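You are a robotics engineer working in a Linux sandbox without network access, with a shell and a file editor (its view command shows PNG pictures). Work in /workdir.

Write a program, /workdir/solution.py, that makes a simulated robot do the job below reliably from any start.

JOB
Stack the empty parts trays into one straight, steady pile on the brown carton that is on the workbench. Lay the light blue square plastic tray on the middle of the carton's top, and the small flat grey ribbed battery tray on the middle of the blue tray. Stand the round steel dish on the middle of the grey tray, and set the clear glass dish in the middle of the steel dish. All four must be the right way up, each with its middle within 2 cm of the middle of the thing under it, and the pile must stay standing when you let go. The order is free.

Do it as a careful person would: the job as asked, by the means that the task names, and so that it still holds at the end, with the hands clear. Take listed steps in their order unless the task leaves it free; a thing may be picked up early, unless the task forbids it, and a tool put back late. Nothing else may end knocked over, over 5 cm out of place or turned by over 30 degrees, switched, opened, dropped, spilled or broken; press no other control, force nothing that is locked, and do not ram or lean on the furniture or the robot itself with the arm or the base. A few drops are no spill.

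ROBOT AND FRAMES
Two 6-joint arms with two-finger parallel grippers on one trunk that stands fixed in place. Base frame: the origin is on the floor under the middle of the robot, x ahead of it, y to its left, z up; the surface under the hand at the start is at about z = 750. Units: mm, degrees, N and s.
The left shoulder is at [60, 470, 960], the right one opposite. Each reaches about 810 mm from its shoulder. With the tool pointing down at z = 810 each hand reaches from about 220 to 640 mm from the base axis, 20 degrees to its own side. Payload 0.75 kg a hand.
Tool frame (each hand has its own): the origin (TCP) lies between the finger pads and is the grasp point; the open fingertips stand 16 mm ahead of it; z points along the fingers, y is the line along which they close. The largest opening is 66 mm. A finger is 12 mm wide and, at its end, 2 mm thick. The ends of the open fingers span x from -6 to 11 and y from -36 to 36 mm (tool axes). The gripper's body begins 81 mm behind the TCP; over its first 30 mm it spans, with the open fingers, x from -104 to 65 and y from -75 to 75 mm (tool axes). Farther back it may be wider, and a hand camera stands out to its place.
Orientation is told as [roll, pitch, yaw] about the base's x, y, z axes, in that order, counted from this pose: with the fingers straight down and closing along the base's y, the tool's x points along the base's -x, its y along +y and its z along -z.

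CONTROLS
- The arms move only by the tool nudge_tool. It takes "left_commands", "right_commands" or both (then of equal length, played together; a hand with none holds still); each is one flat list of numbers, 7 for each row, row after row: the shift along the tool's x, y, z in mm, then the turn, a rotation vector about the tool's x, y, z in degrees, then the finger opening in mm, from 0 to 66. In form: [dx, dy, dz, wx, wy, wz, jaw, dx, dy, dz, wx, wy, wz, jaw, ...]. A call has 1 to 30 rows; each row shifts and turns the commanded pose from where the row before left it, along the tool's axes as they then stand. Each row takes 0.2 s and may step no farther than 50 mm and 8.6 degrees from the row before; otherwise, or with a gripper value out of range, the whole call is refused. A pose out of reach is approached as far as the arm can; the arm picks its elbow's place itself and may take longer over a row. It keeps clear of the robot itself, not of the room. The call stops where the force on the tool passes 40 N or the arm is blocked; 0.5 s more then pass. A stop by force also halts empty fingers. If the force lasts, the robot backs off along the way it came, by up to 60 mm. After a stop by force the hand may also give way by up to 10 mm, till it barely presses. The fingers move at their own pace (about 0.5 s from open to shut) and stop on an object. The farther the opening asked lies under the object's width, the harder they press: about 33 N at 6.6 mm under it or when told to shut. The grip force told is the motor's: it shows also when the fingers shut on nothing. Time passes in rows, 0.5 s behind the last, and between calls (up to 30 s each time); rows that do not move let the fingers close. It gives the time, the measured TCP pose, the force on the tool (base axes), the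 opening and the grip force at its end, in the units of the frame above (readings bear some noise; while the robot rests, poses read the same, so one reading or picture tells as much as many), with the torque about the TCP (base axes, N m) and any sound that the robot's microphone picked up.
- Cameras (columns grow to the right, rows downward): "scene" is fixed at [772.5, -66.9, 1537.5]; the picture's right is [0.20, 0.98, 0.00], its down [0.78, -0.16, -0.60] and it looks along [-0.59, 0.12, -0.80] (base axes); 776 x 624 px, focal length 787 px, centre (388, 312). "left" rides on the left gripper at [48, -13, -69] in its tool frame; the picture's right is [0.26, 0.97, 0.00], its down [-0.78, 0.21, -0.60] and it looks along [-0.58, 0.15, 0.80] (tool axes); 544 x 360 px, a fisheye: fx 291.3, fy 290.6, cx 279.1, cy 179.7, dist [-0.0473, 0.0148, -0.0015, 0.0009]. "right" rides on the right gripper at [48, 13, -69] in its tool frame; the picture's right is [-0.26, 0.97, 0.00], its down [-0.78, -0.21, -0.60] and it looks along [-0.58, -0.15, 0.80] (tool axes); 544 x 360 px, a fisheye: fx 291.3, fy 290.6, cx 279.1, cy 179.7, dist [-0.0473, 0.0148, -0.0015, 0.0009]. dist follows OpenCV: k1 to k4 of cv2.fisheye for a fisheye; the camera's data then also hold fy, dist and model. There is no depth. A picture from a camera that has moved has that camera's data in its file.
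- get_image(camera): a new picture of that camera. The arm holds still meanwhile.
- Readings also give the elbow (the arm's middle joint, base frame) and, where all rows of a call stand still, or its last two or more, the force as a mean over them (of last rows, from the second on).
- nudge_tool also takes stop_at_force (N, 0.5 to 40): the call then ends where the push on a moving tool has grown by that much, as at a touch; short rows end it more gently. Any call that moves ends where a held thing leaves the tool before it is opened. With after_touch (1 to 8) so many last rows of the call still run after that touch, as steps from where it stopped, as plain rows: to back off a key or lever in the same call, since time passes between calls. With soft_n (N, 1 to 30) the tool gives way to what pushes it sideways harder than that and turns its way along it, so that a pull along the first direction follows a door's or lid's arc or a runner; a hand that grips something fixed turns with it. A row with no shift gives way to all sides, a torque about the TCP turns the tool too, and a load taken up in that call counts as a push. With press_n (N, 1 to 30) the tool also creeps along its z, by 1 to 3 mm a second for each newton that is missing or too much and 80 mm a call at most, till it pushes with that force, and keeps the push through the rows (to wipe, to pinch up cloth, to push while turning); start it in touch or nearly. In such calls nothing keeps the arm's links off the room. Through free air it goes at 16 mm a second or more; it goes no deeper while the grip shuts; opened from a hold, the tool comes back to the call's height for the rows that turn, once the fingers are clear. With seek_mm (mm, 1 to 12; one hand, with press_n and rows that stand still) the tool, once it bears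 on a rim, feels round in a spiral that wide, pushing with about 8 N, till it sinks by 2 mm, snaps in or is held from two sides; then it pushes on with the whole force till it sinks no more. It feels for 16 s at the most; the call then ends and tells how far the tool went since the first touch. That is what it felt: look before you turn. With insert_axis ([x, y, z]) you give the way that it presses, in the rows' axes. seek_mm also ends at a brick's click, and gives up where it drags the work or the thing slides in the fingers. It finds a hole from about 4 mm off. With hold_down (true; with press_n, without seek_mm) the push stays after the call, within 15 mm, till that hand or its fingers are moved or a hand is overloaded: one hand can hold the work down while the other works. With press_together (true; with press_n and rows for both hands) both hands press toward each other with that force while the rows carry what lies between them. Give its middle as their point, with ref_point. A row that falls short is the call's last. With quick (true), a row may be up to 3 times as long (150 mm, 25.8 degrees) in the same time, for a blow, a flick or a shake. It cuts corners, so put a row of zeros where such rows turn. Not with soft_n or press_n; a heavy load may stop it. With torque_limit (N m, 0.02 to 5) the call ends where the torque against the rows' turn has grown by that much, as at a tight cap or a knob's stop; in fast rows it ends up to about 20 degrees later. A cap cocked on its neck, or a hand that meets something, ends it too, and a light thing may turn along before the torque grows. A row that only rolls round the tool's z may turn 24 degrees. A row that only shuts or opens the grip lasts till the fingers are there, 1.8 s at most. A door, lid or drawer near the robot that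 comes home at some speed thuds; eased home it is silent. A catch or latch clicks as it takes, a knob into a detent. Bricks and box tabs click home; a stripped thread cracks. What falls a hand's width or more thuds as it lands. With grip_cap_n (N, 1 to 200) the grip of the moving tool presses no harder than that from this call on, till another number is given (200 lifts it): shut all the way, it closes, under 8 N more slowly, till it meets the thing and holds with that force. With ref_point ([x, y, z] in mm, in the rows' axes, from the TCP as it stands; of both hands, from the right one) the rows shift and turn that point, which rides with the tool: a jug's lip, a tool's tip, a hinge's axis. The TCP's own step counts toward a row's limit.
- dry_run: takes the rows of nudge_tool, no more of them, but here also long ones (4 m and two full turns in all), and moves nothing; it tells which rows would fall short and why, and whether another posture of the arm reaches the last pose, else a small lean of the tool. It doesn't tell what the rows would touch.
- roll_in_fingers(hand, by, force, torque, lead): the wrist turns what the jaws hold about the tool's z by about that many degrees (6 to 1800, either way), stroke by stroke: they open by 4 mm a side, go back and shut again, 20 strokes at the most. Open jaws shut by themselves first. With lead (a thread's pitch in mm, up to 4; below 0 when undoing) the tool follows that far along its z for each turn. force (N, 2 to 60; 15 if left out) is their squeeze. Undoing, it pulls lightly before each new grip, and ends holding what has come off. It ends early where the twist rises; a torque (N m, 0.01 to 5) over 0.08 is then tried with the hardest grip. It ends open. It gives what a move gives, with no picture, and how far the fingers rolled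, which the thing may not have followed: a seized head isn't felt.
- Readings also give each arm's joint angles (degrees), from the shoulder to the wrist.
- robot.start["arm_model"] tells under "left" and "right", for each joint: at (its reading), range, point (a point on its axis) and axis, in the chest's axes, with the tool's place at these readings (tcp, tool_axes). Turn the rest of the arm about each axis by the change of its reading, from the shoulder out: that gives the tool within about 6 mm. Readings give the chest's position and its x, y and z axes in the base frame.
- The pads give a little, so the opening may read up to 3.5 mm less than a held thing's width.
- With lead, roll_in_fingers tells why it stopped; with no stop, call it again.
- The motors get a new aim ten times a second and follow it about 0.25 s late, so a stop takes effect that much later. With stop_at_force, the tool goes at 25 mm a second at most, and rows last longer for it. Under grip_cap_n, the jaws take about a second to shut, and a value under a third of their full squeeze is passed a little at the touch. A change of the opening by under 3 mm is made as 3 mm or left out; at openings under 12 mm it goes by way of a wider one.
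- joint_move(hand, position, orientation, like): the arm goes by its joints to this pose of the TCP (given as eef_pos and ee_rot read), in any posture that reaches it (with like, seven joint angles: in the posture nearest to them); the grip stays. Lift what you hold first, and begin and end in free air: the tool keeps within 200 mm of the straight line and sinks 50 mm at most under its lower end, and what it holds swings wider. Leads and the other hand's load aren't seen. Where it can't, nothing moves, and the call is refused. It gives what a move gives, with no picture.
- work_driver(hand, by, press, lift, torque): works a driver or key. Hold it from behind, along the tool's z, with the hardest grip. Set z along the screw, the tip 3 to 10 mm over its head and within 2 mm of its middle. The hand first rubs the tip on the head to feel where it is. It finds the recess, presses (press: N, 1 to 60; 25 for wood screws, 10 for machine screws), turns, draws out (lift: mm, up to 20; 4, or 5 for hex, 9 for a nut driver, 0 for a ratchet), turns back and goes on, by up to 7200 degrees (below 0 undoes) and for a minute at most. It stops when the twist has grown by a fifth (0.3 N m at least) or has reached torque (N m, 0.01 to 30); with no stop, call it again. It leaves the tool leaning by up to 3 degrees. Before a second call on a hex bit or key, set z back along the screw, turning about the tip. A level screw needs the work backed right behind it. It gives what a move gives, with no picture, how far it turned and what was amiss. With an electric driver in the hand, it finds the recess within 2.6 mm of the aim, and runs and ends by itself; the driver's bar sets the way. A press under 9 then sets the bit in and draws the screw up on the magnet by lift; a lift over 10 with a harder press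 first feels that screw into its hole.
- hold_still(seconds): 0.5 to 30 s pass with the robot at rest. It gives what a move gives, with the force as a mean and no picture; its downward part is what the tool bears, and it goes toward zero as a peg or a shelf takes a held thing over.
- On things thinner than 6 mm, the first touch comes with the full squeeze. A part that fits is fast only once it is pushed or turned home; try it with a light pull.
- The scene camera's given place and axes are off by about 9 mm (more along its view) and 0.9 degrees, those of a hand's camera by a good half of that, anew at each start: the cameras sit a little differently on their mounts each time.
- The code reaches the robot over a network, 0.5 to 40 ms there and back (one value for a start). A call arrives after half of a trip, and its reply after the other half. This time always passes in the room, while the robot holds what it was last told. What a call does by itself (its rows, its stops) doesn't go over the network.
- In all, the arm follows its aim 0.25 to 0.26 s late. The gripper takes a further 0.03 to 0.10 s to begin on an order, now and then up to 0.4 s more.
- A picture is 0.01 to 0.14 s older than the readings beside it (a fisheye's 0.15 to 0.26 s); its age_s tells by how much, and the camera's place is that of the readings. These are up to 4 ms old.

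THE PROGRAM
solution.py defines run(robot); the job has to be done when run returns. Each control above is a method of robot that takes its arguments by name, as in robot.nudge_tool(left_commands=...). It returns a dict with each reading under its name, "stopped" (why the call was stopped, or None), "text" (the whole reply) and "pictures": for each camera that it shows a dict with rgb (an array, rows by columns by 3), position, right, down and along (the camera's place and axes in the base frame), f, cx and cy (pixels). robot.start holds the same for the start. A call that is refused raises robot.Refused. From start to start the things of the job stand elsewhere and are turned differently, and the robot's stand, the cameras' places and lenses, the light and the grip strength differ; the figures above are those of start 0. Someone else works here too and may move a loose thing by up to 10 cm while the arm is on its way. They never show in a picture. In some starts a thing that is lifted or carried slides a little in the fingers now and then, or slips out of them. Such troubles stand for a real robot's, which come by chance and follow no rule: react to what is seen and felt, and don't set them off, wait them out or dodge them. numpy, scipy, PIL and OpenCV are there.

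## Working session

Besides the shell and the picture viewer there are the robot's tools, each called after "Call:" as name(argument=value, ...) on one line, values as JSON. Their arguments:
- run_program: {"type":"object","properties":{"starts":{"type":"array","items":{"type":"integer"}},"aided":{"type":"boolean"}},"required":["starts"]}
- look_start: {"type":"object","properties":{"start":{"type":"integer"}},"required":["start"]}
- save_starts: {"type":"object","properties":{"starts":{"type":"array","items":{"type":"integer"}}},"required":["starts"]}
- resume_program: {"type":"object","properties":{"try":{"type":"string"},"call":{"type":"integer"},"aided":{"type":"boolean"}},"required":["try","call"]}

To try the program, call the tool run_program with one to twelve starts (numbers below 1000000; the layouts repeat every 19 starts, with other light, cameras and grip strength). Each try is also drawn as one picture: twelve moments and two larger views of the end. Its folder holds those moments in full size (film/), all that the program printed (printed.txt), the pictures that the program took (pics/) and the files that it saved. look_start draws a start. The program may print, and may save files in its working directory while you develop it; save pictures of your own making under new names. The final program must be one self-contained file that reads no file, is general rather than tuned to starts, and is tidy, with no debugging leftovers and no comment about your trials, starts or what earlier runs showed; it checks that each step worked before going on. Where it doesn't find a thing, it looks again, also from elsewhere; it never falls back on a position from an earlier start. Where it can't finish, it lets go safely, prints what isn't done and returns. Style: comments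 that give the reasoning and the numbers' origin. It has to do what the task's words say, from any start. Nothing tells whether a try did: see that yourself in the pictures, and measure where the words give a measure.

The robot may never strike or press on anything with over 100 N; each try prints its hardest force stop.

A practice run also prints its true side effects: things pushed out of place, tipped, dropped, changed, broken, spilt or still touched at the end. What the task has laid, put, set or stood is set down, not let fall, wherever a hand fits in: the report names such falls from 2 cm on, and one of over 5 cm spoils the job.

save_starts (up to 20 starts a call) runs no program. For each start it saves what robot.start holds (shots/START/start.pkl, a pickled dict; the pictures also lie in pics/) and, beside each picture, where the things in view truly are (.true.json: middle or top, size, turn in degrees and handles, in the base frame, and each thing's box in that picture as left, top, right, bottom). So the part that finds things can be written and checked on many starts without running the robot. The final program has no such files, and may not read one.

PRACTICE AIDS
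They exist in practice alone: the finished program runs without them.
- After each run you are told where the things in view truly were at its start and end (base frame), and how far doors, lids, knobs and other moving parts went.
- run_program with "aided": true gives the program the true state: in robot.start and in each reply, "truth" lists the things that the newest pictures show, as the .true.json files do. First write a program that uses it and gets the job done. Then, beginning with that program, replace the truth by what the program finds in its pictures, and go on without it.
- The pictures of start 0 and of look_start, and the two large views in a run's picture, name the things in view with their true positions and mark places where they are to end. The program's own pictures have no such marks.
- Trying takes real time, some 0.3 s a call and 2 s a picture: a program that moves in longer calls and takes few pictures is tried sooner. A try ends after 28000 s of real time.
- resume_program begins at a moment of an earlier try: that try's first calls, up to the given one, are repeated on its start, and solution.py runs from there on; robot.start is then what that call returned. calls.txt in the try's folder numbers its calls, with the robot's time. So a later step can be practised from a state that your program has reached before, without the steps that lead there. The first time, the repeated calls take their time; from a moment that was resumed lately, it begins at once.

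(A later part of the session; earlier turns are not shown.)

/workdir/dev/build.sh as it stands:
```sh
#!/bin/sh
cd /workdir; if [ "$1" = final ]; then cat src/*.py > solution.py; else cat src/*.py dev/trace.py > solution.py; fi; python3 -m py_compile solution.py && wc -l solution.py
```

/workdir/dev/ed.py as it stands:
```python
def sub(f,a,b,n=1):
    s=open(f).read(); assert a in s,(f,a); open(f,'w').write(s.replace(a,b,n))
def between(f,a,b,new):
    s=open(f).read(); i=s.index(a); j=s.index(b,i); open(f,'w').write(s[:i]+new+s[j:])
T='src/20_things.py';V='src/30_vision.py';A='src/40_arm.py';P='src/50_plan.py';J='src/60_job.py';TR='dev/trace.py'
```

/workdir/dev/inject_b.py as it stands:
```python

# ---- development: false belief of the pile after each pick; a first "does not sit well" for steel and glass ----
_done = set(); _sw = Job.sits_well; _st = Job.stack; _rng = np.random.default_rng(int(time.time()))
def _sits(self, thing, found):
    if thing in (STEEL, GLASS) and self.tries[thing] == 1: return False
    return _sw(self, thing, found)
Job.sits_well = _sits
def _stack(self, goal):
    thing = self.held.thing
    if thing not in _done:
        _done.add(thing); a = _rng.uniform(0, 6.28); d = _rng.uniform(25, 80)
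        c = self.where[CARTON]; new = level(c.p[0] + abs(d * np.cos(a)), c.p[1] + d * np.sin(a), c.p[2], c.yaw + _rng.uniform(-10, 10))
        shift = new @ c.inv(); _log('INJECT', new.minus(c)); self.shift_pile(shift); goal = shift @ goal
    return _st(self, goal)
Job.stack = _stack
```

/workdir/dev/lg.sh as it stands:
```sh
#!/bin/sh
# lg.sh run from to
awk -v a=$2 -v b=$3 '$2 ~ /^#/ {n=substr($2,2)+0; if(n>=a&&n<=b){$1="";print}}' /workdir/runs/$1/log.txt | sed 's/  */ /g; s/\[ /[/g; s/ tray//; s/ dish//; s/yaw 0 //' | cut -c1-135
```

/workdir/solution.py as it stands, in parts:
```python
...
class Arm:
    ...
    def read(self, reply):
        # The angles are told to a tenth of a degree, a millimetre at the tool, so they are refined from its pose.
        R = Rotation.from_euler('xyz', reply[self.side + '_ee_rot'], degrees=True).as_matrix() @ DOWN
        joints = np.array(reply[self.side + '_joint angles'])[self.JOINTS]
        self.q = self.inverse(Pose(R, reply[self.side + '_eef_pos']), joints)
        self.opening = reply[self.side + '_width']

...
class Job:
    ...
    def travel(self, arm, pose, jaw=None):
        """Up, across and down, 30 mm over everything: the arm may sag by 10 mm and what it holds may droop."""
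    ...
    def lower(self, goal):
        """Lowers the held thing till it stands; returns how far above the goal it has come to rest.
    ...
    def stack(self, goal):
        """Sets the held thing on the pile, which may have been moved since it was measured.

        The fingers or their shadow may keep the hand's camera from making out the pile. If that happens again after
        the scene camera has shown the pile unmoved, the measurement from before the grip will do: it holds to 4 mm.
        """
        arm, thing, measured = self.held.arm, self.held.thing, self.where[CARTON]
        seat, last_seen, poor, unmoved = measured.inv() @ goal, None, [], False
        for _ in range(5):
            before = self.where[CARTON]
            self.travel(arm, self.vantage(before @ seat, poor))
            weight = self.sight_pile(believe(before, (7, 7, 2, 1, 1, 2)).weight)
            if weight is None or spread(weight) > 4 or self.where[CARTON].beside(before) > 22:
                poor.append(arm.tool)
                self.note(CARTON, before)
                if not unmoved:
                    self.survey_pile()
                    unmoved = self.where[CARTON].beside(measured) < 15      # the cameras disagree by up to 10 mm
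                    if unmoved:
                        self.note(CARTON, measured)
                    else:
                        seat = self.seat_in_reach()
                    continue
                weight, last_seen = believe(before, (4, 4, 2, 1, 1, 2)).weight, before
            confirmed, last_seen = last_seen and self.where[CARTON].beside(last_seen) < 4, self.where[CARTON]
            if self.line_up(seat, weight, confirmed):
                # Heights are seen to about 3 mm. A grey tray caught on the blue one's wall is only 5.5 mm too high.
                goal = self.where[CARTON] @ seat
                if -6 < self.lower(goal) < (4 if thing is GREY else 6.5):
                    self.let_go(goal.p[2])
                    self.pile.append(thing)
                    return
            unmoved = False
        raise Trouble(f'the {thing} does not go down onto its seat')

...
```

```bash
cd /workdir && sh dev/build.sh final; sh dev/lg.sh 059_start344 0 330 | grep "PLAN\|PRINT\|PILE\|lower\|let_go\|set_aside\|move touch\|vantage\|find" | cut -c1-135 | head -120
```

```text
1532 solution.py
 #3 find
 #8 PLAN blue left 10.8 g0 lean 29 [462. 34. 37. -69.] [565. -8. 45. 15.] goal [517.3 -19.8 800. ] -60
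 #11 PILE carto [520. 0. 750.] t0
 #13 PLAN blue left 10.6 g0 lean 29 [451. 35. 34. -67.] [554. -9. 42. 17.] goal [521.4 -1.5 800. ] -60
 #19 move touch [1.3 -0.5 2.2 -0. -0.2 0.1]
 #22 vantage [0. 0. 50.]
 #24 PRINT Trouble: the left arm's move ended early (stopped in row 6 (left hand): the held thing left the tool; the commanded pose is 
 #24 find
 #29 PLAN blue left 12.0 g0 lean 5 [513. -5. 57. 63.] [414. -1. 40. 10.] goal [370. 160. 750.] 30
 #31 PILE carto [520. 0. 750.] t0
 #34 PLAN blue left 12.0 g0 lean 5 [512. -5. 57. 63.] [414. -1. 40. 10.] goal [370. 160. 750.] 30
 #40 move touch [0.9 -1. 2.6 0.2 -0.3 0.1]
 #43 set_aside
 #47 lower
 #48 move touch [1.2 -1.2 2.5 -0.3 -0.2 -0.1]
 #49 move touch [1.6 -1.7 5.4 -0.4 -0.4 -0.1]
 #50 let_go
 #53 PLAN blue left 11.0 g0 lean 29 [469. 37. 55. -111.] [554. -9. 42. 18.] goal [522.2 -0.4 800. ] -60
 #56 PILE carto [520. 0. 750.] t0
 #58 PLAN blue left 11.0 g0 lean 29 [466. 37. 54. -112.] [551. -9. 42. 18.] goal [522.5 3.5 800. ] -60
 #61 PRINT Trouble: the blue is no longer under the hand.
 #61 PLAN blue left 11.4 g0 lean 29 [436. -28. 63. 137.] [551. -9. 42. 18.] goal [522.5 3.5 800. ] 120
 #64 PILE carto [520. 0. 750.] t0
 #68 PLAN blue left 11.7 g0 lean 29 [407. -25. 62. 147.] [552. -9. 42. 17.] goal [521.7 1.1 800. ] 120
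 #73 PRINT Trouble: the blue is no longer under the hand.
 #73 PLAN blue left 11.9 g0 lean 29 [397. 45. 43. -115.] [552. -9. 42. 17.] goal [521.7 1.1 800. ] -60
 #76 PILE carto [520. 0. 750.] t0
 #78 PLAN blue left 11.9 g0 lean 29 [398. 44. 43. -115.] [551. -10. 42. 19.] goal [522.6 3.3 800. ] -60
 #86 move touch [-0.4 -2.5 2.6 -0.1 0. -0.3]
 #89 vantage [0. -0. 50.]
 #94 vantage [25. 43.3 50. ]
 #104 lower
 #105 move touch [0.5 -0.3 3.2 -0.1 -0.4 0. ]
 #106 let_go
 #112 PILE carto [520. 0. 750.] t0 blue [523. 5. 800.] t0
 #113 PLAN grey right 6.7 g1 lean 29 [469. -37. 30. 68.] [555. -12. 44. 25.] goal [523.7 8.4 808.5] 30
 #116 PILE carto [520. 0. 750.] t0 blue [523. 5. 800.] t0
 #118 PLAN grey right 3.2 g0 lean 29 [459. -39. 30. 72.] [554. -11. 43. 23.] goal [516.4 10.9 808.5] 33
 #124 move touch [1.1 1.3 1.8 0.1 -0.1 0.1]
 #128 vantage [-21.7 12.5 50. ]
 #133 vantage [-65. 37.5 50. ]
 #141 lower
 #142 move touch [2.7 1.8 7.5 0.9 -0.7 0. ]
 #143 vantage [0. -75. 50.]
 #148 vantage [-21.7 12.5 50. ]
 #154 lower
 #155 move touch [0. 2.2 6.8 0.4 -0.4 0.4]
 #156 vantage [65. -37.5 50. ]
 #161 PRINT Trouble: the grey does not go down onto its seat.
 #161 set_aside
 #163 lower
 #164 move touch [0.1 0.2 3.6 -0.1 -0.1 0.3]
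 #165 let_go
 #168 PLAN grey right 4.1 g0 lean 29 [461. -39. 31. 72.] [554. -11. 43. 23.] goal [516.4 10.9 808.5] 33
 #171 PILE carto [520. 0. 750.] t0 blue [523. 5. 800.] t0
 #173 PLAN grey right 4.3 g0 lean 29 [462. -39. 31. 73.] [554. -12. 43. 23.] goal [512. 14.6 808.5] 33
 #180 move touch [0.4 0.2 1.4 0.1 -0.2 0.2]
 #183 vantage [-21.7 12.5 50. ]
 #188 vantage [-12.5 -21.7 50. ]
 #192 vantage [0. -75. 50.]
 #196 vantage [-43.3 25. 50. ]
 #200 vantage [25. 43.3 50. ]
 #204 PRINT Trouble: the grey does not go down onto its seat.
 #204 set_aside
 #206 lower
 #207 move touch [1.2 1.9 2.3 0.3 -0.4 -0.2]
 #208 move touch [2. 1.9 4.1 0.1 -0.6 0.3]
 #209 let_go
 #212 PLAN grey right 6.1 g1 lean 29 [458. -39. 30. 73.] [551. -13. 43. 25.] goal [523.3 2.7 808.5] 30
 #215 PILE carto [520. 0. 750.] t0 blue [523. 5. 800.] t0
 #217 PLAN grey right 5.3 g0 lean 29 [464. -39. 32. 73.] [554. -12. 43. 24.] goal [513.8 13. 808.5] 32
 #223 move touch [0.6 0.6 1.6 -0.1 -0.1 -0.2]
 #226 vantage [-21.7 12.5 50. ]
 #227 PRINT Trouble: the right arm's move ended early (stopped in row 6 (right hand): the held thing left the tool; the commanded pose 
 #227 find
 #233 PLAN grey right 5.3 g0 lean 29 [455. -39. 29. 71.] [554. -12. 43. 24.] goal [513.8 13. 808.5] 32
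 #235 PILE carto [520. 0. 750.] t0 blue [523. 5. 800.] t0
 #237 PLAN grey right 5.3 g0 lean 29 [450. -40. 29. 73.] [555. -12. 44. 25.] goal [511.6 16.1 808.5] 32
 #240 PRINT Trouble: the grey is no longer under the hand.
 #240 PLAN grey right 6.0 g0 lean 29 [450. -40. 29. 73.] [555. -12. 44. 25.] goal [511.6 16.1 808.5] 32
 #243 PILE carto [520. 0. 750.] t0 blue [523. 5. 800.] t0
 #245 PLAN grey right 6.0 g0 lean 29 [450. -40. 29. 73.] [554. -13. 44. 26.] goal [509.8 16. 808.5] 32
 #251 move touch [0.3 0.1 4.8 -0.1 0.1 -0.2]
 #252 let_go
 #255 PRINT Trouble: the fingers shut to 35.7 mm, which is not the grey.
 #255 PLAN grey right 6.2 g1 lean 29 [447. -40. 27. 70.] [551. -12. 43. 24.] goal [509.8 16. 808.5] 32
 #258 PILE carto [520. 0. 750.] t0 blue [523. 5. 800.] t0
 #269 PLAN grey left 7.6 g0 lean 22 [531. 6. 45. 9.] [424. -31. 47. 109.] goal [370. 160. 750.] -120
 #272 PILE carto [520. 0. 750.] t0 blue [523. 5. 800.] t0
 #277 PLAN grey left 6.8 g0 lean 29 [530. 5. 41. 10.] [459. 36. 55. -116.] goal [370. 120. 750.] 30
 #280 PRINT Trouble: the grey is no longer under the hand.
 #281 PLAN grey left 7.5 g0 lean 29 [530. 5. 41. 10.] [459. 36. 55. -116.] goal [370. 120. 750.] 30
 #284 PILE carto [520. 0. 750.] t0 blue [523. 5. 800.] t0
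 #292 PRINT Trouble: the grey is not where it was last seen.
 #292 find
 #306 PLAN grey left 7.6 g0 lean 29 [533. 4. 43. 10.] [459. 36. 55. -116.] goal [370. 120. 750.] 30
 #308 PILE carto [520. 0. 750.] t0 blue [523. 5. 800.] t0
 #312 PRINT Trouble: the grey is not where it was last seen.
 #312 find
```

```bash
cd /workdir && sh dev/lg.sh 059_start344 113 143 | grep -v "hold+\| 0.00 0.00" | cut -c1-130; echo ...; sh dev/lg.sh 059_start344 168 256 | grep -v "hold+\| 0.00 0.00\|vantage" | cut -c1-125 | grep "sight\|jaw\|track\|PRINT"
```

```text
 #113 PLAN grey right 6.7 g1 lean 29 [469. -37. 30. 68.] [555. -12. 44. 25.] goal [523.7 8.4 808.5] 30
 #113 inspect_pile
 #114 move [-5.2 -9.2 3.6 0.2 -1.7 -0. ]
 #116 sight carton 0.78 0.68 z750 err [-5.4 11.2 3.7] yaw 6 tilt 2.3/0 | 0.50 0.72 z750 err [-7.3 -9.3 7.8] yaw -83 tilt 1.2/0
 #116 track blue 0.76 0.97 s1 [-0.6 1.6 1.1 -0.3 0.3 -0.4] err [-6.5 5.9 1.1] yaw 3 tilt 0.4/0 sp0.9
 #116 PILE carto [520. 0. 750.] t0 blue [523. 5. 800.] t0
 #118 sight grey 0.84 1.00 z750 err [-3.2 3.9 -1.6] yaw 3 tilt 1.5/0 | 0.55 1.00 z750 err [-5.3 24.1 0.6] yaw 4 tilt 3.5/0
 #118 PLAN grey right 3.2 g0 lean 29 [459. -39. 30. 72.] [554. -11. 43. 23.] goal [516.4 10.9 808.5] 33
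 #118 pick
 #121 track grey 0.76 0.86 s1 [-1. -2.6 -0.1 -1.1 0.8 -0.4] err [-3.7 3.4 -0.1] yaw 4 tilt 1.4/0 sp0.6
 #123 track grey 0.76 0.81 s0 [0.5 0.2 0.1 -0.7 0.4 -0. ] err [-3.6 7.3 0.1] yaw 4 tilt 0.8/0 sp0.6
 #124 move touch [1.1 1.3 1.8 0.1 -0.1 0.1]
 #125 jaw 30 41.8 33.1 bias [0.7 0.2 -0.2 -1.2 0. 3.6]
 #127 move [0.9 0.1 1.9 -0.1 -0.1 -0.1]
 #128 hold grey 0.71 0.64 s0 [0.2 -0.1 -0.6 -0.8 0.2 -0.2] err [-3.8 8.7 0.4] yaw 4 tilt 0.7/0 sp0.7
 #128 vantage [-21.7 12.5 50. ]
 #129 move [1.9 0.8 0.9 0.1 -0.2 0.1]
 #131 hold grey 0.69 0.63 s0 [0.2 0. -0.8 -0.7 0. -0.2] err [-5.5 7.4 3.5] yaw 3 tilt 0.2/1 sp0.7
 #133 sight carton 0.87 0.74 z750 err [0.8 -2. -8.3] tilt 1.1/0 | 0.45 0.79 z750 err [1.4 28.8 2.9] yaw -88 tilt 3.3/0
 #133 vantage [-65. 37.5 50. ]
 #135 hold grey 0.71 0.63 s3 [0.1 -0.1 -1.6 -1.5 1.5 -0.2] err [-5.7 8.3 2.6] yaw 4 tilt 1.6/3 sp0.7
 #135 line_up
 #137 hold grey 0.68 0.63 s2 [0. -0.1 -1.5 -1.4 1.6 -0.1] err [-5.4 7.6 3. ] yaw 4 tilt 0.5/1 sp0.7
 #141 hold grey 0.67 0.64 s1 [0.1 0.1 -1.1 -1.3 0.6 -0.1] err [-4.8 8.4 3.4] yaw 3 tilt 0.7/2 sp0.7
 #141 lower
 #142 move touch [2.7 1.8 7.5 0.9 -0.7 0. ]
 #143 hold grey 0.75 0.54 s3 [0.9 0.6 -1.2 -1.7 1.7 -0.3] err [-3.8 8.4 2.3] yaw 3 tilt 0.5/2 sp0.7
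 #143 vantage [0. -75. 50.]
...
 #171 sight carton 0.76 0.68 z750 err [-5.7 11.4 4.6] yaw 4 tilt 1.9/0 | 0.45 0.77 z750 err [17.3 2.7 -0.9] yaw -86 tilt 1.2/
 #171 track blue 0.76 1.00 s0 [0.1 0.3 0.7 -0.3 0.4 -0. ] err [-10.9 9.6 0.7] yaw 3 tilt 0.5/0 sp0.9
 #173 sight grey 0.84 1.00 z750 err [-5.8 8.5 -2.1] yaw 4 tilt 1.1/0 | 0.59 0.94 z750 err [-7.2 28.9 -1.6] yaw 4 tilt 2.3/0
 #176 track grey 0.77 0.88 s0 [-1.4 -0.9 -0.2 -0.6 0.7 -0.5] err [-6.2 8.5 -0.2] yaw 3 tilt 0.9/0 sp0.5
 #179 track grey 0.77 0.81 s0 [0.2 0.3 0.1 -0.5 0.3 -0. ] err [-6.1 10.6 0.1] yaw 3 tilt 0.5/0 sp0.6
 #181 jaw 30 41.8 33.0 bias [1.2 0.2 -0.3 -1.3 0.3 4.6]
 #188 sight carton 0.87 0.74 z750 err [0.9 -2. -8.3] yaw -0 tilt 1.1/0 | 0.45 0.79 z750 err [1.2 28.6 2.7] yaw -89 tilt 3.2/0
 #192 sight carton 0.88 0.74 z750 err [0.9 -1.9 -8.2] yaw -0 tilt 1.1/0 | 0.45 0.79 z750 err [1.2 28.5 2.6] yaw -88 tilt 3.3/
 #196 sight carton 0.88 0.74 z750 err [0.9 -2. -8.3] tilt 1.1/0 | 0.45 0.79 z750 err [1.4 28.8 3.1] yaw -88 tilt 3.3/0
 #200 sight carton 0.87 0.74 z750 err [0.9 -1.9 -8.2] tilt 1.1/0 | 0.45 0.79 z750 err [1.2 28.1 2.2] yaw -88 tilt 3.2/0
 #204 sight carton 0.87 0.74 z750 err [0.9 -1.8 -8.2] tilt 1.1/0 | 0.45 0.79 z750 err [1.1 27.9 2. ] yaw -88 tilt 3.2/0
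 #204 PRINT Trouble: the grey does not go down onto its seat.
 #211 jaw 47.8 47.6 0.0 bias [1.2 0.2 -0.3 -1.3 0.3 4.6]
 #215 sight carton 0.74 0.68 z750 err [-9.5 11.5 0.9] yaw 3 tilt 1.1/0 | 0.54 0.68 z750 err [-20.9 13.4 -3.4] yaw 4 tilt 4.8/
 #215 track blue 0.75 0.87 s0 [0.2 -0.4 0.6 0.1 0.3 0.1] err [-9.1 8. 0.6] yaw 2 tilt 0.3/0 sp0.8
 #217 sight grey 0.84 1.00 z750 err [-4.9 9.1 -0.2] yaw 3 tilt 0.7/0 | 0.61 0.93 z750 err [-4.7 30.3 -2.8] yaw 3 tilt 0.5/0
 #220 track grey 0.78 0.90 s0 [-1.8 1.3 -0.1 -0.2 0.5 -0.2] err [-6.4 10.7 -0.1] yaw 3 tilt 0.6/0 sp0.5
 #222 track grey 0.77 0.81 s0 [0.2 -0.3 0.2 -0.2 0.2 -0.1] err [-6. 11.4 0.2] yaw 3 tilt 0.3/0 sp0.7
 #224 jaw 30 41.8 32.9 bias [1.1 0.3 -0.5 -1.5 0.4 5.3]
 #227 PRINT Trouble: the right arm's move ended early (stopped in row 6 (right hand): the held thing left the tool; the comma
 #229 sight grey 0.67 1.00 z764 err [7.5 -21.6 6. ] yaw -14 tilt 31.8/180 | 0.60 1.00 z764 err [10.1 8.1 14.7] yaw -10 tilt 1
 #231 sight grey 0.63 0.82 z750 err [-1.5 10.7 0.9] yaw 2 tilt 2.4/180 | 0.56 0.79 z764 err [-8.6 8.3 16.1] yaw 3 tilt 5.9/18
 #233 sight grey 0.68 1.00 z750 err [-0.8 12.8 1.5] yaw 2 tilt 0.9/180 | 0.65 0.51 z808 err [110. 98.8 53.7] yaw 10 tilt 22.1
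 #235 sight carton 0.77 0.67 z750 err [-6.8 11.9 3.5] yaw 3 tilt 1.6/0 | 0.51 0.65 z750 err [-29.8 10.1 8.2] yaw 3 tilt 1.2/0
 #235 track blue 0.76 0.97 s0 [-0.4 0.2 0.8 -0.3 0.4 -0.1] err [-11.4 11.1 0.8] yaw 2 tilt 0.5/0 sp1.0
 #237 sight grey 0.67 1.00 z750 err [-5.3 9.9 -0.5] yaw 2 tilt 1.4/180 | 0.76 0.64 z800 err [67.2 173.5 50.8] yaw -51 tilt 24
 #240 track grey 0.56 0.89 s1 [1. 1.2 0.3 0.8 -1.9 1.1] err [-4.4 11.1 -0.2] yaw 3 tilt 2.1/180 sp0.6
 #240 PRINT Trouble: the grey is no longer under the hand.
 #243 sight carton 0.75 0.69 z750 err [-10.6 10.7 1.1] yaw 2 tilt 1.3/0 | 0.49 0.66 z750 err [-34.6 9. 5.5] yaw 3 tilt 3.2/0
 #243 track blue 0.77 1.00 s0 [0.4 0. -0. -0.2 0.5 -0.1] err [-13.1 11.1 -0. ] yaw 2 tilt 0.6/0 sp0.9
 #245 sight grey 0.67 1.00 z750 err [-6.5 10.7 -0.9] yaw 2 tilt 1.4/180 | 0.64 0.58 z800 err [57.7 166.1 52.9] yaw -51 tilt 2
 #248 track grey 0.58 0.87 s1 [0.8 0.9 -0.1 0.7 -1.8 0.9] err [-5.7 11.5 -1. ] yaw 3 tilt 1.9/180 sp0.6
 #250 track grey 0.55 0.81 s1 [0.7 0.2 0.3 1. -1.8 0.4] err [-5. 11.6 -0.7] yaw 3 tilt 2.1/180 sp0.8
 #252 jaw 30 29.9 0.8 bias [1.4 0.5 -0.5 -1.2 0.9 5.8]
 #254 jaw 35.9 35.7 0.1 bias [1.4 0.5 -0.5 -1.2 0.9 5.8]
 #255 PRINT Trouble: the fingers shut to 35.7 mm, which is not the grey.
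```

```bash
cd /workdir && cat > /tmp/e14.py <<'E'
exec(open('dev/ed.py').read())
sub(J,'''        for _ in range(5):
            before = self.where[CARTON]
            self.travel(arm, self.vantage''','''        for approach in range(5):
            before = self.where[CARTON]
            self.travel(arm, self.vantage''')
sub(J,'''                # Heights are seen to about 3 mm. A grey tray caught on the blue one's wall is only 5.5 mm too high.
                goal = self.where[CARTON] @ seat
                if -6 < self.lower(goal) < (4 if thing is GREY else 6.5):
''','''                # Heights are seen to about 3 mm, and a grey tray caught on the blue one's wall is only 5.5 mm too
                # high. If it stays in doubt, it is let go and left to the check of the pile.
                goal = self.where[CARTON] @ seat
                if -6 < self.lower(goal) < (4 if thing is GREY and approach < 2 else 6.5):
''')
E
python3 /tmp/e14.py && sh dev/build.sh final && awk 'length>120{print FILENAME": "FNR}' solution.py; sed -n '/def survey_pile/,/def set_aside/p' solution.py; sh dev/build.sh && cat dev/inject_b.py >> solution.py
```

```text
1533 solution.py
    def survey_pile(self):
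        """Goes back the way that the held thing came, so that the scene camera can see where the pile is."""
        before, origin = self.where[CARTON], self.held.origin
        self.travel(self.held.arm, self.over(origin, self.skyline() + 50 - origin.p[2]))
        if not self.survey(CARTON, self.scene()):
            self.note(CARTON, before)
            raise Trouble('the pile is not seen')

    def seat_in_reach(self):
        """The best seat for the thing as it is held, in the carton's frame."""
        goal, in_reach = self.choose_goal(self.seat_goals(self.held.thing))
        if not in_reach:
            raise Trouble(f'the pile is out of reach as the {self.held.thing} is held')
        return self.where[CARTON].inv() @ goal

    def stack(self, goal):
        """Sets the held thing on the pile, which may have been moved since it was measured.

        The fingers or their shadow may keep the hand's camera from making out the pile. If that happens again after
        the scene camera has shown the pile unmoved, the measurement from before the grip will do: it holds to 4 mm.
        """
        arm, thing, measured = self.held.arm, self.held.thing, self.where[CARTON]
        seat, last_seen, poor, unmoved = measured.inv() @ goal, None, [], False
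        for approach in range(5):
            before = self.where[CARTON]
            self.travel(arm, self.vantage(before @ seat, poor))
            weight = self.sight_pile(believe(before, (7, 7, 2, 1, 1, 2)).weight)
            if weight is None or spread(weight) > 4 or self.where[CARTON].beside(before) > 22:
                poor.append(arm.tool)
                self.note(CARTON, before)
                if not unmoved:
                    self.survey_pile()
                    unmoved = self.where[CARTON].beside(measured) < 15      # the cameras disagree by up to 10 mm
                    if unmoved:
                        self.note(CARTON, measured)
                    else:
                        seat = self.seat_in_reach()
                    continue
                weight, last_seen = believe(before, (4, 4, 2, 1, 1, 2)).weight, before
            confirmed, last_seen = last_seen and self.where[CARTON].beside(last_seen) < 4, self.where[CARTON]
            if self.line_up(seat, weight, confirmed):
                # Heights are seen to about 3 mm, and a grey tray caught on the blue one's wall is only 5.5 mm too
                # high. If it stays in doubt, it is let go and left to the check of the pile.
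                goal = self.where[CARTON] @ seat
                if -6 < self.lower(goal) < (4 if thing is GREY and approach < 2 else 6.5):
                    self.let_go(goal.p[2])
                    self.pile.append(thing)
                    return
            unmoved = False
        raise Trouble(f'the {thing} does not go down onto its seat')

    def set_aside(self, goal):
1626 solution.py
```

Call:
run_program(starts=[344,262], aided=true)

```text
start 344: the program ran to its end; ended at 498 s after 280 calls; force stops 0; side effects: none; picture: runs/060_start344/film.png
truly, at the start (base frame, mm): board holder middle [500.0, 220.0, 797.0], turned -180.0 degrees; sensor board carton middle [520.0, 0.0, 775.0], turned -180.0 degrees; battery tray middle [501.0, -142.0, 754.0], turned -180.0 degrees; steel parts dish middle [332.0, -191.0, 763.0], turned -171.0 degrees; glass dish middle [394.0, -8.0, 766.0], turned 38.0 degrees; solder wire dispenser middle [586.0, -177.0, 758.0], turned 2.0 degrees; wire reel middle [500.0, 220.0, 770.0], turned 180.0 degrees; sensor board middle [670.0, -180.0, 756.0], turned -96.0 degrees; controller board middle [670.0, -50.0, 758.0], turned -83.0 degrees; soldering iron cord middle [671.0, -388.0, 757.0]; fume extractor switch middle [803.0, -213.0, 883.0], turned to -12.0 degrees (shut -12.0, open 12.0); soldering iron middle [778.0, -289.0, 794.0], turned -90.0 degrees
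truly, at the end (base frame, mm): board holder middle [523.0, 4.0, 807.0], turned 120.0 degrees; sensor board carton middle [520.0, 0.0, 775.0], turned 180.0 degrees; battery tray middle [527.0, 11.0, 813.0], turned -152.0 degrees; steel parts dish middle [530.0, 9.0, 830.0], turned -79.0 degrees; glass dish middle [530.0, 9.0, 848.0], turned -23.0 degrees; cartridge fuse middle [595.0, -550.0, 753.0], turned -11.0 degrees; solder wire dispenser middle [586.0, -177.0, 758.0], turned 2.0 degrees; cartridge fuse middle [595.0, -600.0, 753.0], turned -11.0 degrees; soldering iron cord middle [671.0, -388.0, 757.0]; rechargeable battery middle [700.0, -490.0, 757.0], turned -180.0 degrees
truly, parts that move: fume extractor switch turns from -12 (shut) to 12 (open) degrees: -12 at the start, -12 to -12 on the way, -12 at the end; extractor rotor turns from 0 (shut) to 360 (open) degrees: 0 at the start, 0 to 0 on the way, 0 at the end
Trouble: the left arm's move ended early (stopped in row 3 (left hand): the held thing left the tool; the commanded pose is now the measured one).
Trouble: the steel dish does not sit well on the grey tray.
Trouble: the glass dish does not sit well on the steel dish.

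start 262: the program ran to its end; ended at 450 s after 283 calls; force stops 0; side effects: none; picture: runs/060_start262/film.png
truly, at the start (base frame, mm): board holder middle [450.0, 270.0, 797.0], turned 180.0 degrees; sensor board carton middle [459.0, 101.0, 775.0], turned 4.0 degrees; battery tray middle [437.0, -40.0, 754.0], turned 180.0 degrees; steel parts dish middle [458.0, -314.0, 763.0], turned -177.0 degrees; glass dish middle [307.0, 183.0, 766.0], turned -128.0 degrees; solder wire dispenser middle [536.0, -128.0, 758.0], turned 2.0 degrees; wire reel middle [450.0, 270.0, 770.0], turned 180.0 degrees; sensor board middle [620.0, -130.0, 756.0], turned -96.0 degrees; soldering iron cord middle [621.0, -338.0, 757.0]; fume extractor switch middle [753.0, -163.0, 883.0], turned to -12.0 degrees (shut -12.0, open 12.0); controller board middle [620.0, 0.0, 758.0], turned -83.0 degrees; soldering iron middle [727.0, -240.0, 794.0], turned -90.0 degrees; cross screwdriver middle [640.0, 185.0, 765.0], turned -175.0 degrees; cartridge fuse middle [545.0, -500.0, 753.0], turned -11.0 degrees; extractor rotor middle [778.0, -120.0, 815.0], turned to 0.0 degrees (shut 0.0, open 360.0); fume extractor middle [785.0, -120.0, 824.0], turned -90.0 degrees
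truly, at the end (base frame, mm): board holder middle [461.0, 100.0, 807.0], turned 94.0 degrees; sensor board carton middle [459.0, 101.0, 775.0], turned 4.0 degrees; battery tray middle [457.0, 103.0, 813.0], turned 4.0 degrees; steel parts dish middle [460.0, 103.0, 830.0], turned -48.0 degrees; glass dish middle [460.0, 103.0, 848.0], turned 145.0 degrees; wire reel middle [450.0, 270.0, 770.0], turned 180.0 degrees; cartridge fuse middle [545.0, -500.0, 753.0], turned -11.0 degrees; cartridge fuse middle [545.0, -550.0, 753.0], turned -11.0 degrees; magnifying glass middle [620.0, 500.0, 759.0], turned -160.0 degrees; soldering iron cord middle [621.0, -338.0, 757.0]; solder wire dispenser middle [536.0, -128.0, 758.0], turned 2.0 degrees; usb stick middle [588.0, -591.0, 754.0], turned -110.0 degrees; rechargeable battery middle [650.0, -440.0, 757.0], turned 180.0 degrees; leather desk pad middle [424.0, -738.0, 751.0], turned -179.0 degrees; rechargeable battery middle [630.0, -630.0, 757.0], turned 180.0 degrees; rechargeable battery middle [650.0, -600.0, 757.0], turned 180.0 degrees
truly, parts that move: fume extractor switch turns from -12 (shut) to 12 (open) degrees: -12 at the start, -12 to -12 on the way, -12 at the end; extractor rotor turns from 0 (shut) to 360 (open) degrees: 0 at the start, 0 to 0 on the way, 0 at the end; temperature knob turns from 0 (shut) to 240 (open) degrees: 0 at the start, 0 to 0 on the way, 0 at the end
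Trouble: the grey tray is no longer under the hand.
Trouble: the steel dish does not sit well on the grey tray.
Trouble: the pile is not seen.
```

```bash
cd /workdir && sh dev/build.sh final; python3 dev/sum.py 060 | cut -c1-150
```

```text
1533 solution.py
== 060_start262 450 #283 cpu 119
    #21 INJECT [29.6 41.8  0.   0.   0.   1.8]
   #32 blue left 5.8 g0 lean 5 | looks 4 rel [-0.3  0.8] tilt 0.3/1 | tracbl 0.84 holdbl 0.87 tracca 0.09 sighca 0.82
    #45 force [-12.2, 31.0, 1.2]
    #47 PRINT Trouble: the grey tray is no longer under the hand.
    #73 slid from 0.65 hold+ grey tray 0.72 0.71 s1 [ 1.5 -0.8 -2.1 -1.2 -2.3 0.1] err [ 1.7 -3.6 -2.5] yaw 1 tilt 2.8/0 sp0.5
    #104 INJECT [40.4 10.7  0.   0.   0.   3.7]
    #107 slid from 0.60 hold* grey tray 0.66 0.70 s1 [ 1.6 0.5 -3.4 0.9 -1.7 0.2] err [ 8. -2.5 -3.8] yaw 0 tilt 1.8/1 sp0.6
   #118 grey left 0.8 g0 lean 14 | looks 4 rel [3.5 0.6] tilt 0.2/1 | tracgr 0.74 holdgr 0.60 tracbl 0.26 sighca 0.83
    #120 slid from 0.62 hold* grey tray 0.70 0.59 s1 [-1.6 -0.2 4.3 -0.4 0.5 0. ] err [ 5.9 -2.5 0.7] yaw 0 tilt 0.7/1 sp0.5
    #133 slid from 0.61 hold* grey tray 0.71 0.70 s1 [ 1.5 0.3 -4.1 -0.1 -0.5 -0.1] err [ 6.9 -2.4 -3.4] yaw 0 tilt 2.6/1 sp0.6
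   #136 grey left 0.8 g0 lean 14 | looks 9 rel [3.6 1. ] tilt 0.2/1 | tracgr 0.74 holdgr 0.60 tracbl 0.26 sighca 0.83
    #139 slid from 0.58 hold* grey tray 0.70 0.58 s2 [-1.2 -0.1 5. 0.2 -1.4 0.4] err [ 5.4 -2.1 1.1] yaw 1 tilt 1.8/1 sp0.5
    #160 INJECT [  1.  -36.2   0.    0.    0.   -3.8]
   #174 steel right 3.5 g0 lean 29 | looks 4 rel [1.3 1.1] tilt 0.3/0 | tracst 0.84 holdst 0.78 tracbl 0.45 sighca 0.83 tracca 0.61
    #184 PRINT Trouble: the steel dish does not sit well on the grey tray.
   #208 steel left 0.2 g0 lean 5 | looks 3 rel [1.6 0.8] tilt 0.2/0 | tracst 0.71 holdst 0.75 tracbl 0.91
    #232 slid from 0.77 hold+ glass dish 0.84 0.42 s1 [ 3.6 -1.9 -0.2 0.2 -1.7 -0.3] err [ 5.1 -0.9 -0.3] yaw 0 tilt 1.7/0 sp2.1
    #232 INJECT [44.1 29.9  0.   0.   0.   9.3]
    #237 PRINT Trouble: the pile is not seen.
   #239 glass left 0.4 g0 lean 5 | looks 1 rel [-43.8 -29.7] tilt 0.3/3 | tracgl 0.79 holdgl 0.77 tracbl 0.03 sighca 0.38
   #274 glass left 0.6 g0 lean 5 | looks 3 rel [ 1.6 -0.1] tilt 0.2/2 | tracgl 0.79 holdgl 0.77 tracbl 0.88 tracst 0.60
   END blue 2 z800.0 t0 grey 5 z809.0 t0 steel 3 z817.5 t0 glass 0 z832.0 t1
== 060_start344 498 #280 cpu 163
    #3 find
    #22 INJECT [29.6 41.8  0.   0.   0.   1.8]
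    #25 slid from 0.54 hold* blue tray 0.79 0.56 s3 [-2. 0.8 -7.1 -2.2 3.6 -0.6] err [-0.9 -1.1 0.6] yaw -0 tilt 4.5/5 sp0.7
    #26 STOPPED stopped in row 3 (left hand): the held thing left the tool; the commanded pose is now the measured one
    #26 PRINT Trouble: the left arm's move ended early (stopped in row 3 (left hand): the held thing left the tool; the commanded pose is now the meas
    #26 find
    #35 find
   #72 blue left 13.0 g0 lean 29 | looks 3 rel [-0.3 -0.6] tilt 0.1/0 | tracbl 0.78 holdbl 0.76 tracca 0.69
    #96 INJECT [40.4 10.7  0.   0.   0.   3.7]
    #112 slid from 0.55 hold* grey tray 0.68 0.63 s1 [ 0.1 0.6 -0.2 0.3 -1.6 1. ] err [-6.1 7.7 3.3] yaw 3 tilt 1.6/1 sp0.8
   #112 grey right 3.3 g0 lean 29 | looks 6 rel [ 0.7 -0.2] tilt 1.6/1 | tracgr 0.75 holdgr 0.55 tracbl 0.04 sighca 0.88
    #133 INJECT [  1.  -36.2   0.    0.    0.   -3.8]
    #140 slid from 0.63 hold* steel dish 0.81 0.48 s3 [ 0.6 1.9 -6.3 -1. 0.5 0.2] err [-11.5 9.6 1.6] yaw 0 tilt 0.7/2 sp1.5
   #161 steel right 2.2 g0 lean 14 | looks 7 rel [-1.6 -0.1] tilt 0.1/1 | tracst 0.83 holdst 0.63 tracbl 0.05 sighca 0.87 tracca 0.74
    #171 PRINT Trouble: the steel dish does not sit well on the grey tray.
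   #197 steel left 2.0 g0 lean 22 | looks 3 rel [1.6 0.2] tilt 0.2/0 | tracst 0.74 holdst 0.82 tracbl 0.84
    #221 slid from 0.57 hold* glass dish 0.67 0.42 s0 [ 0.9 -1.1 0.9 -1. 1.1 -0.6] err [4.1 4. 2.3] yaw 0 tilt 0.3/1 sp2.3
    #221 INJECT [44.1 29.9  0.   0.   0.   9.3]
   #234 glass left 2.7 g0 lean 29 | looks 4 rel [ 2.8 -0.2] tilt 0.3/2 | tracgl 0.71 holdgl 0.57 tracbl 0.07 sighca 0.87 tracst 0.54
    #244 PRINT Trouble: the glass dish does not sit well on the steel dish.
   #271 glass left 3.0 g0 lean 35 | looks 4 rel [1.6 0.7] tilt 0.2/0 | tracgl 0.91 holdgl 0.67 tracbl 0.77 tracst 0.51
   END blue 5 z800.0 t0 grey 8 z809.0 t0 steel 4 z817.5 t0 glass 0 z832.0 t1
```

```bash
cd /workdir && ls old | head -50 && cp -r src old/src_v12 && cp solution.py old/solution_v12.py && sh dev/build.sh final && cmp solution.py old/solution_v12.py && wc -l solution.py && python3 -m py_compile solution.py && echo ok
```

```text
10_vision.py
20_arm.py
solution_v10.py
solution_v11.py
solution_v6.py
solution_v7.py
solution_v8.py
solution_v9.py
src_v10
src_v11
src_v2
src_v3
src_v4
src_v5
src_v6
src_v7
src_v8
src_v8a
src_v9
1533 solution.py
1533 solution.py
ok
```

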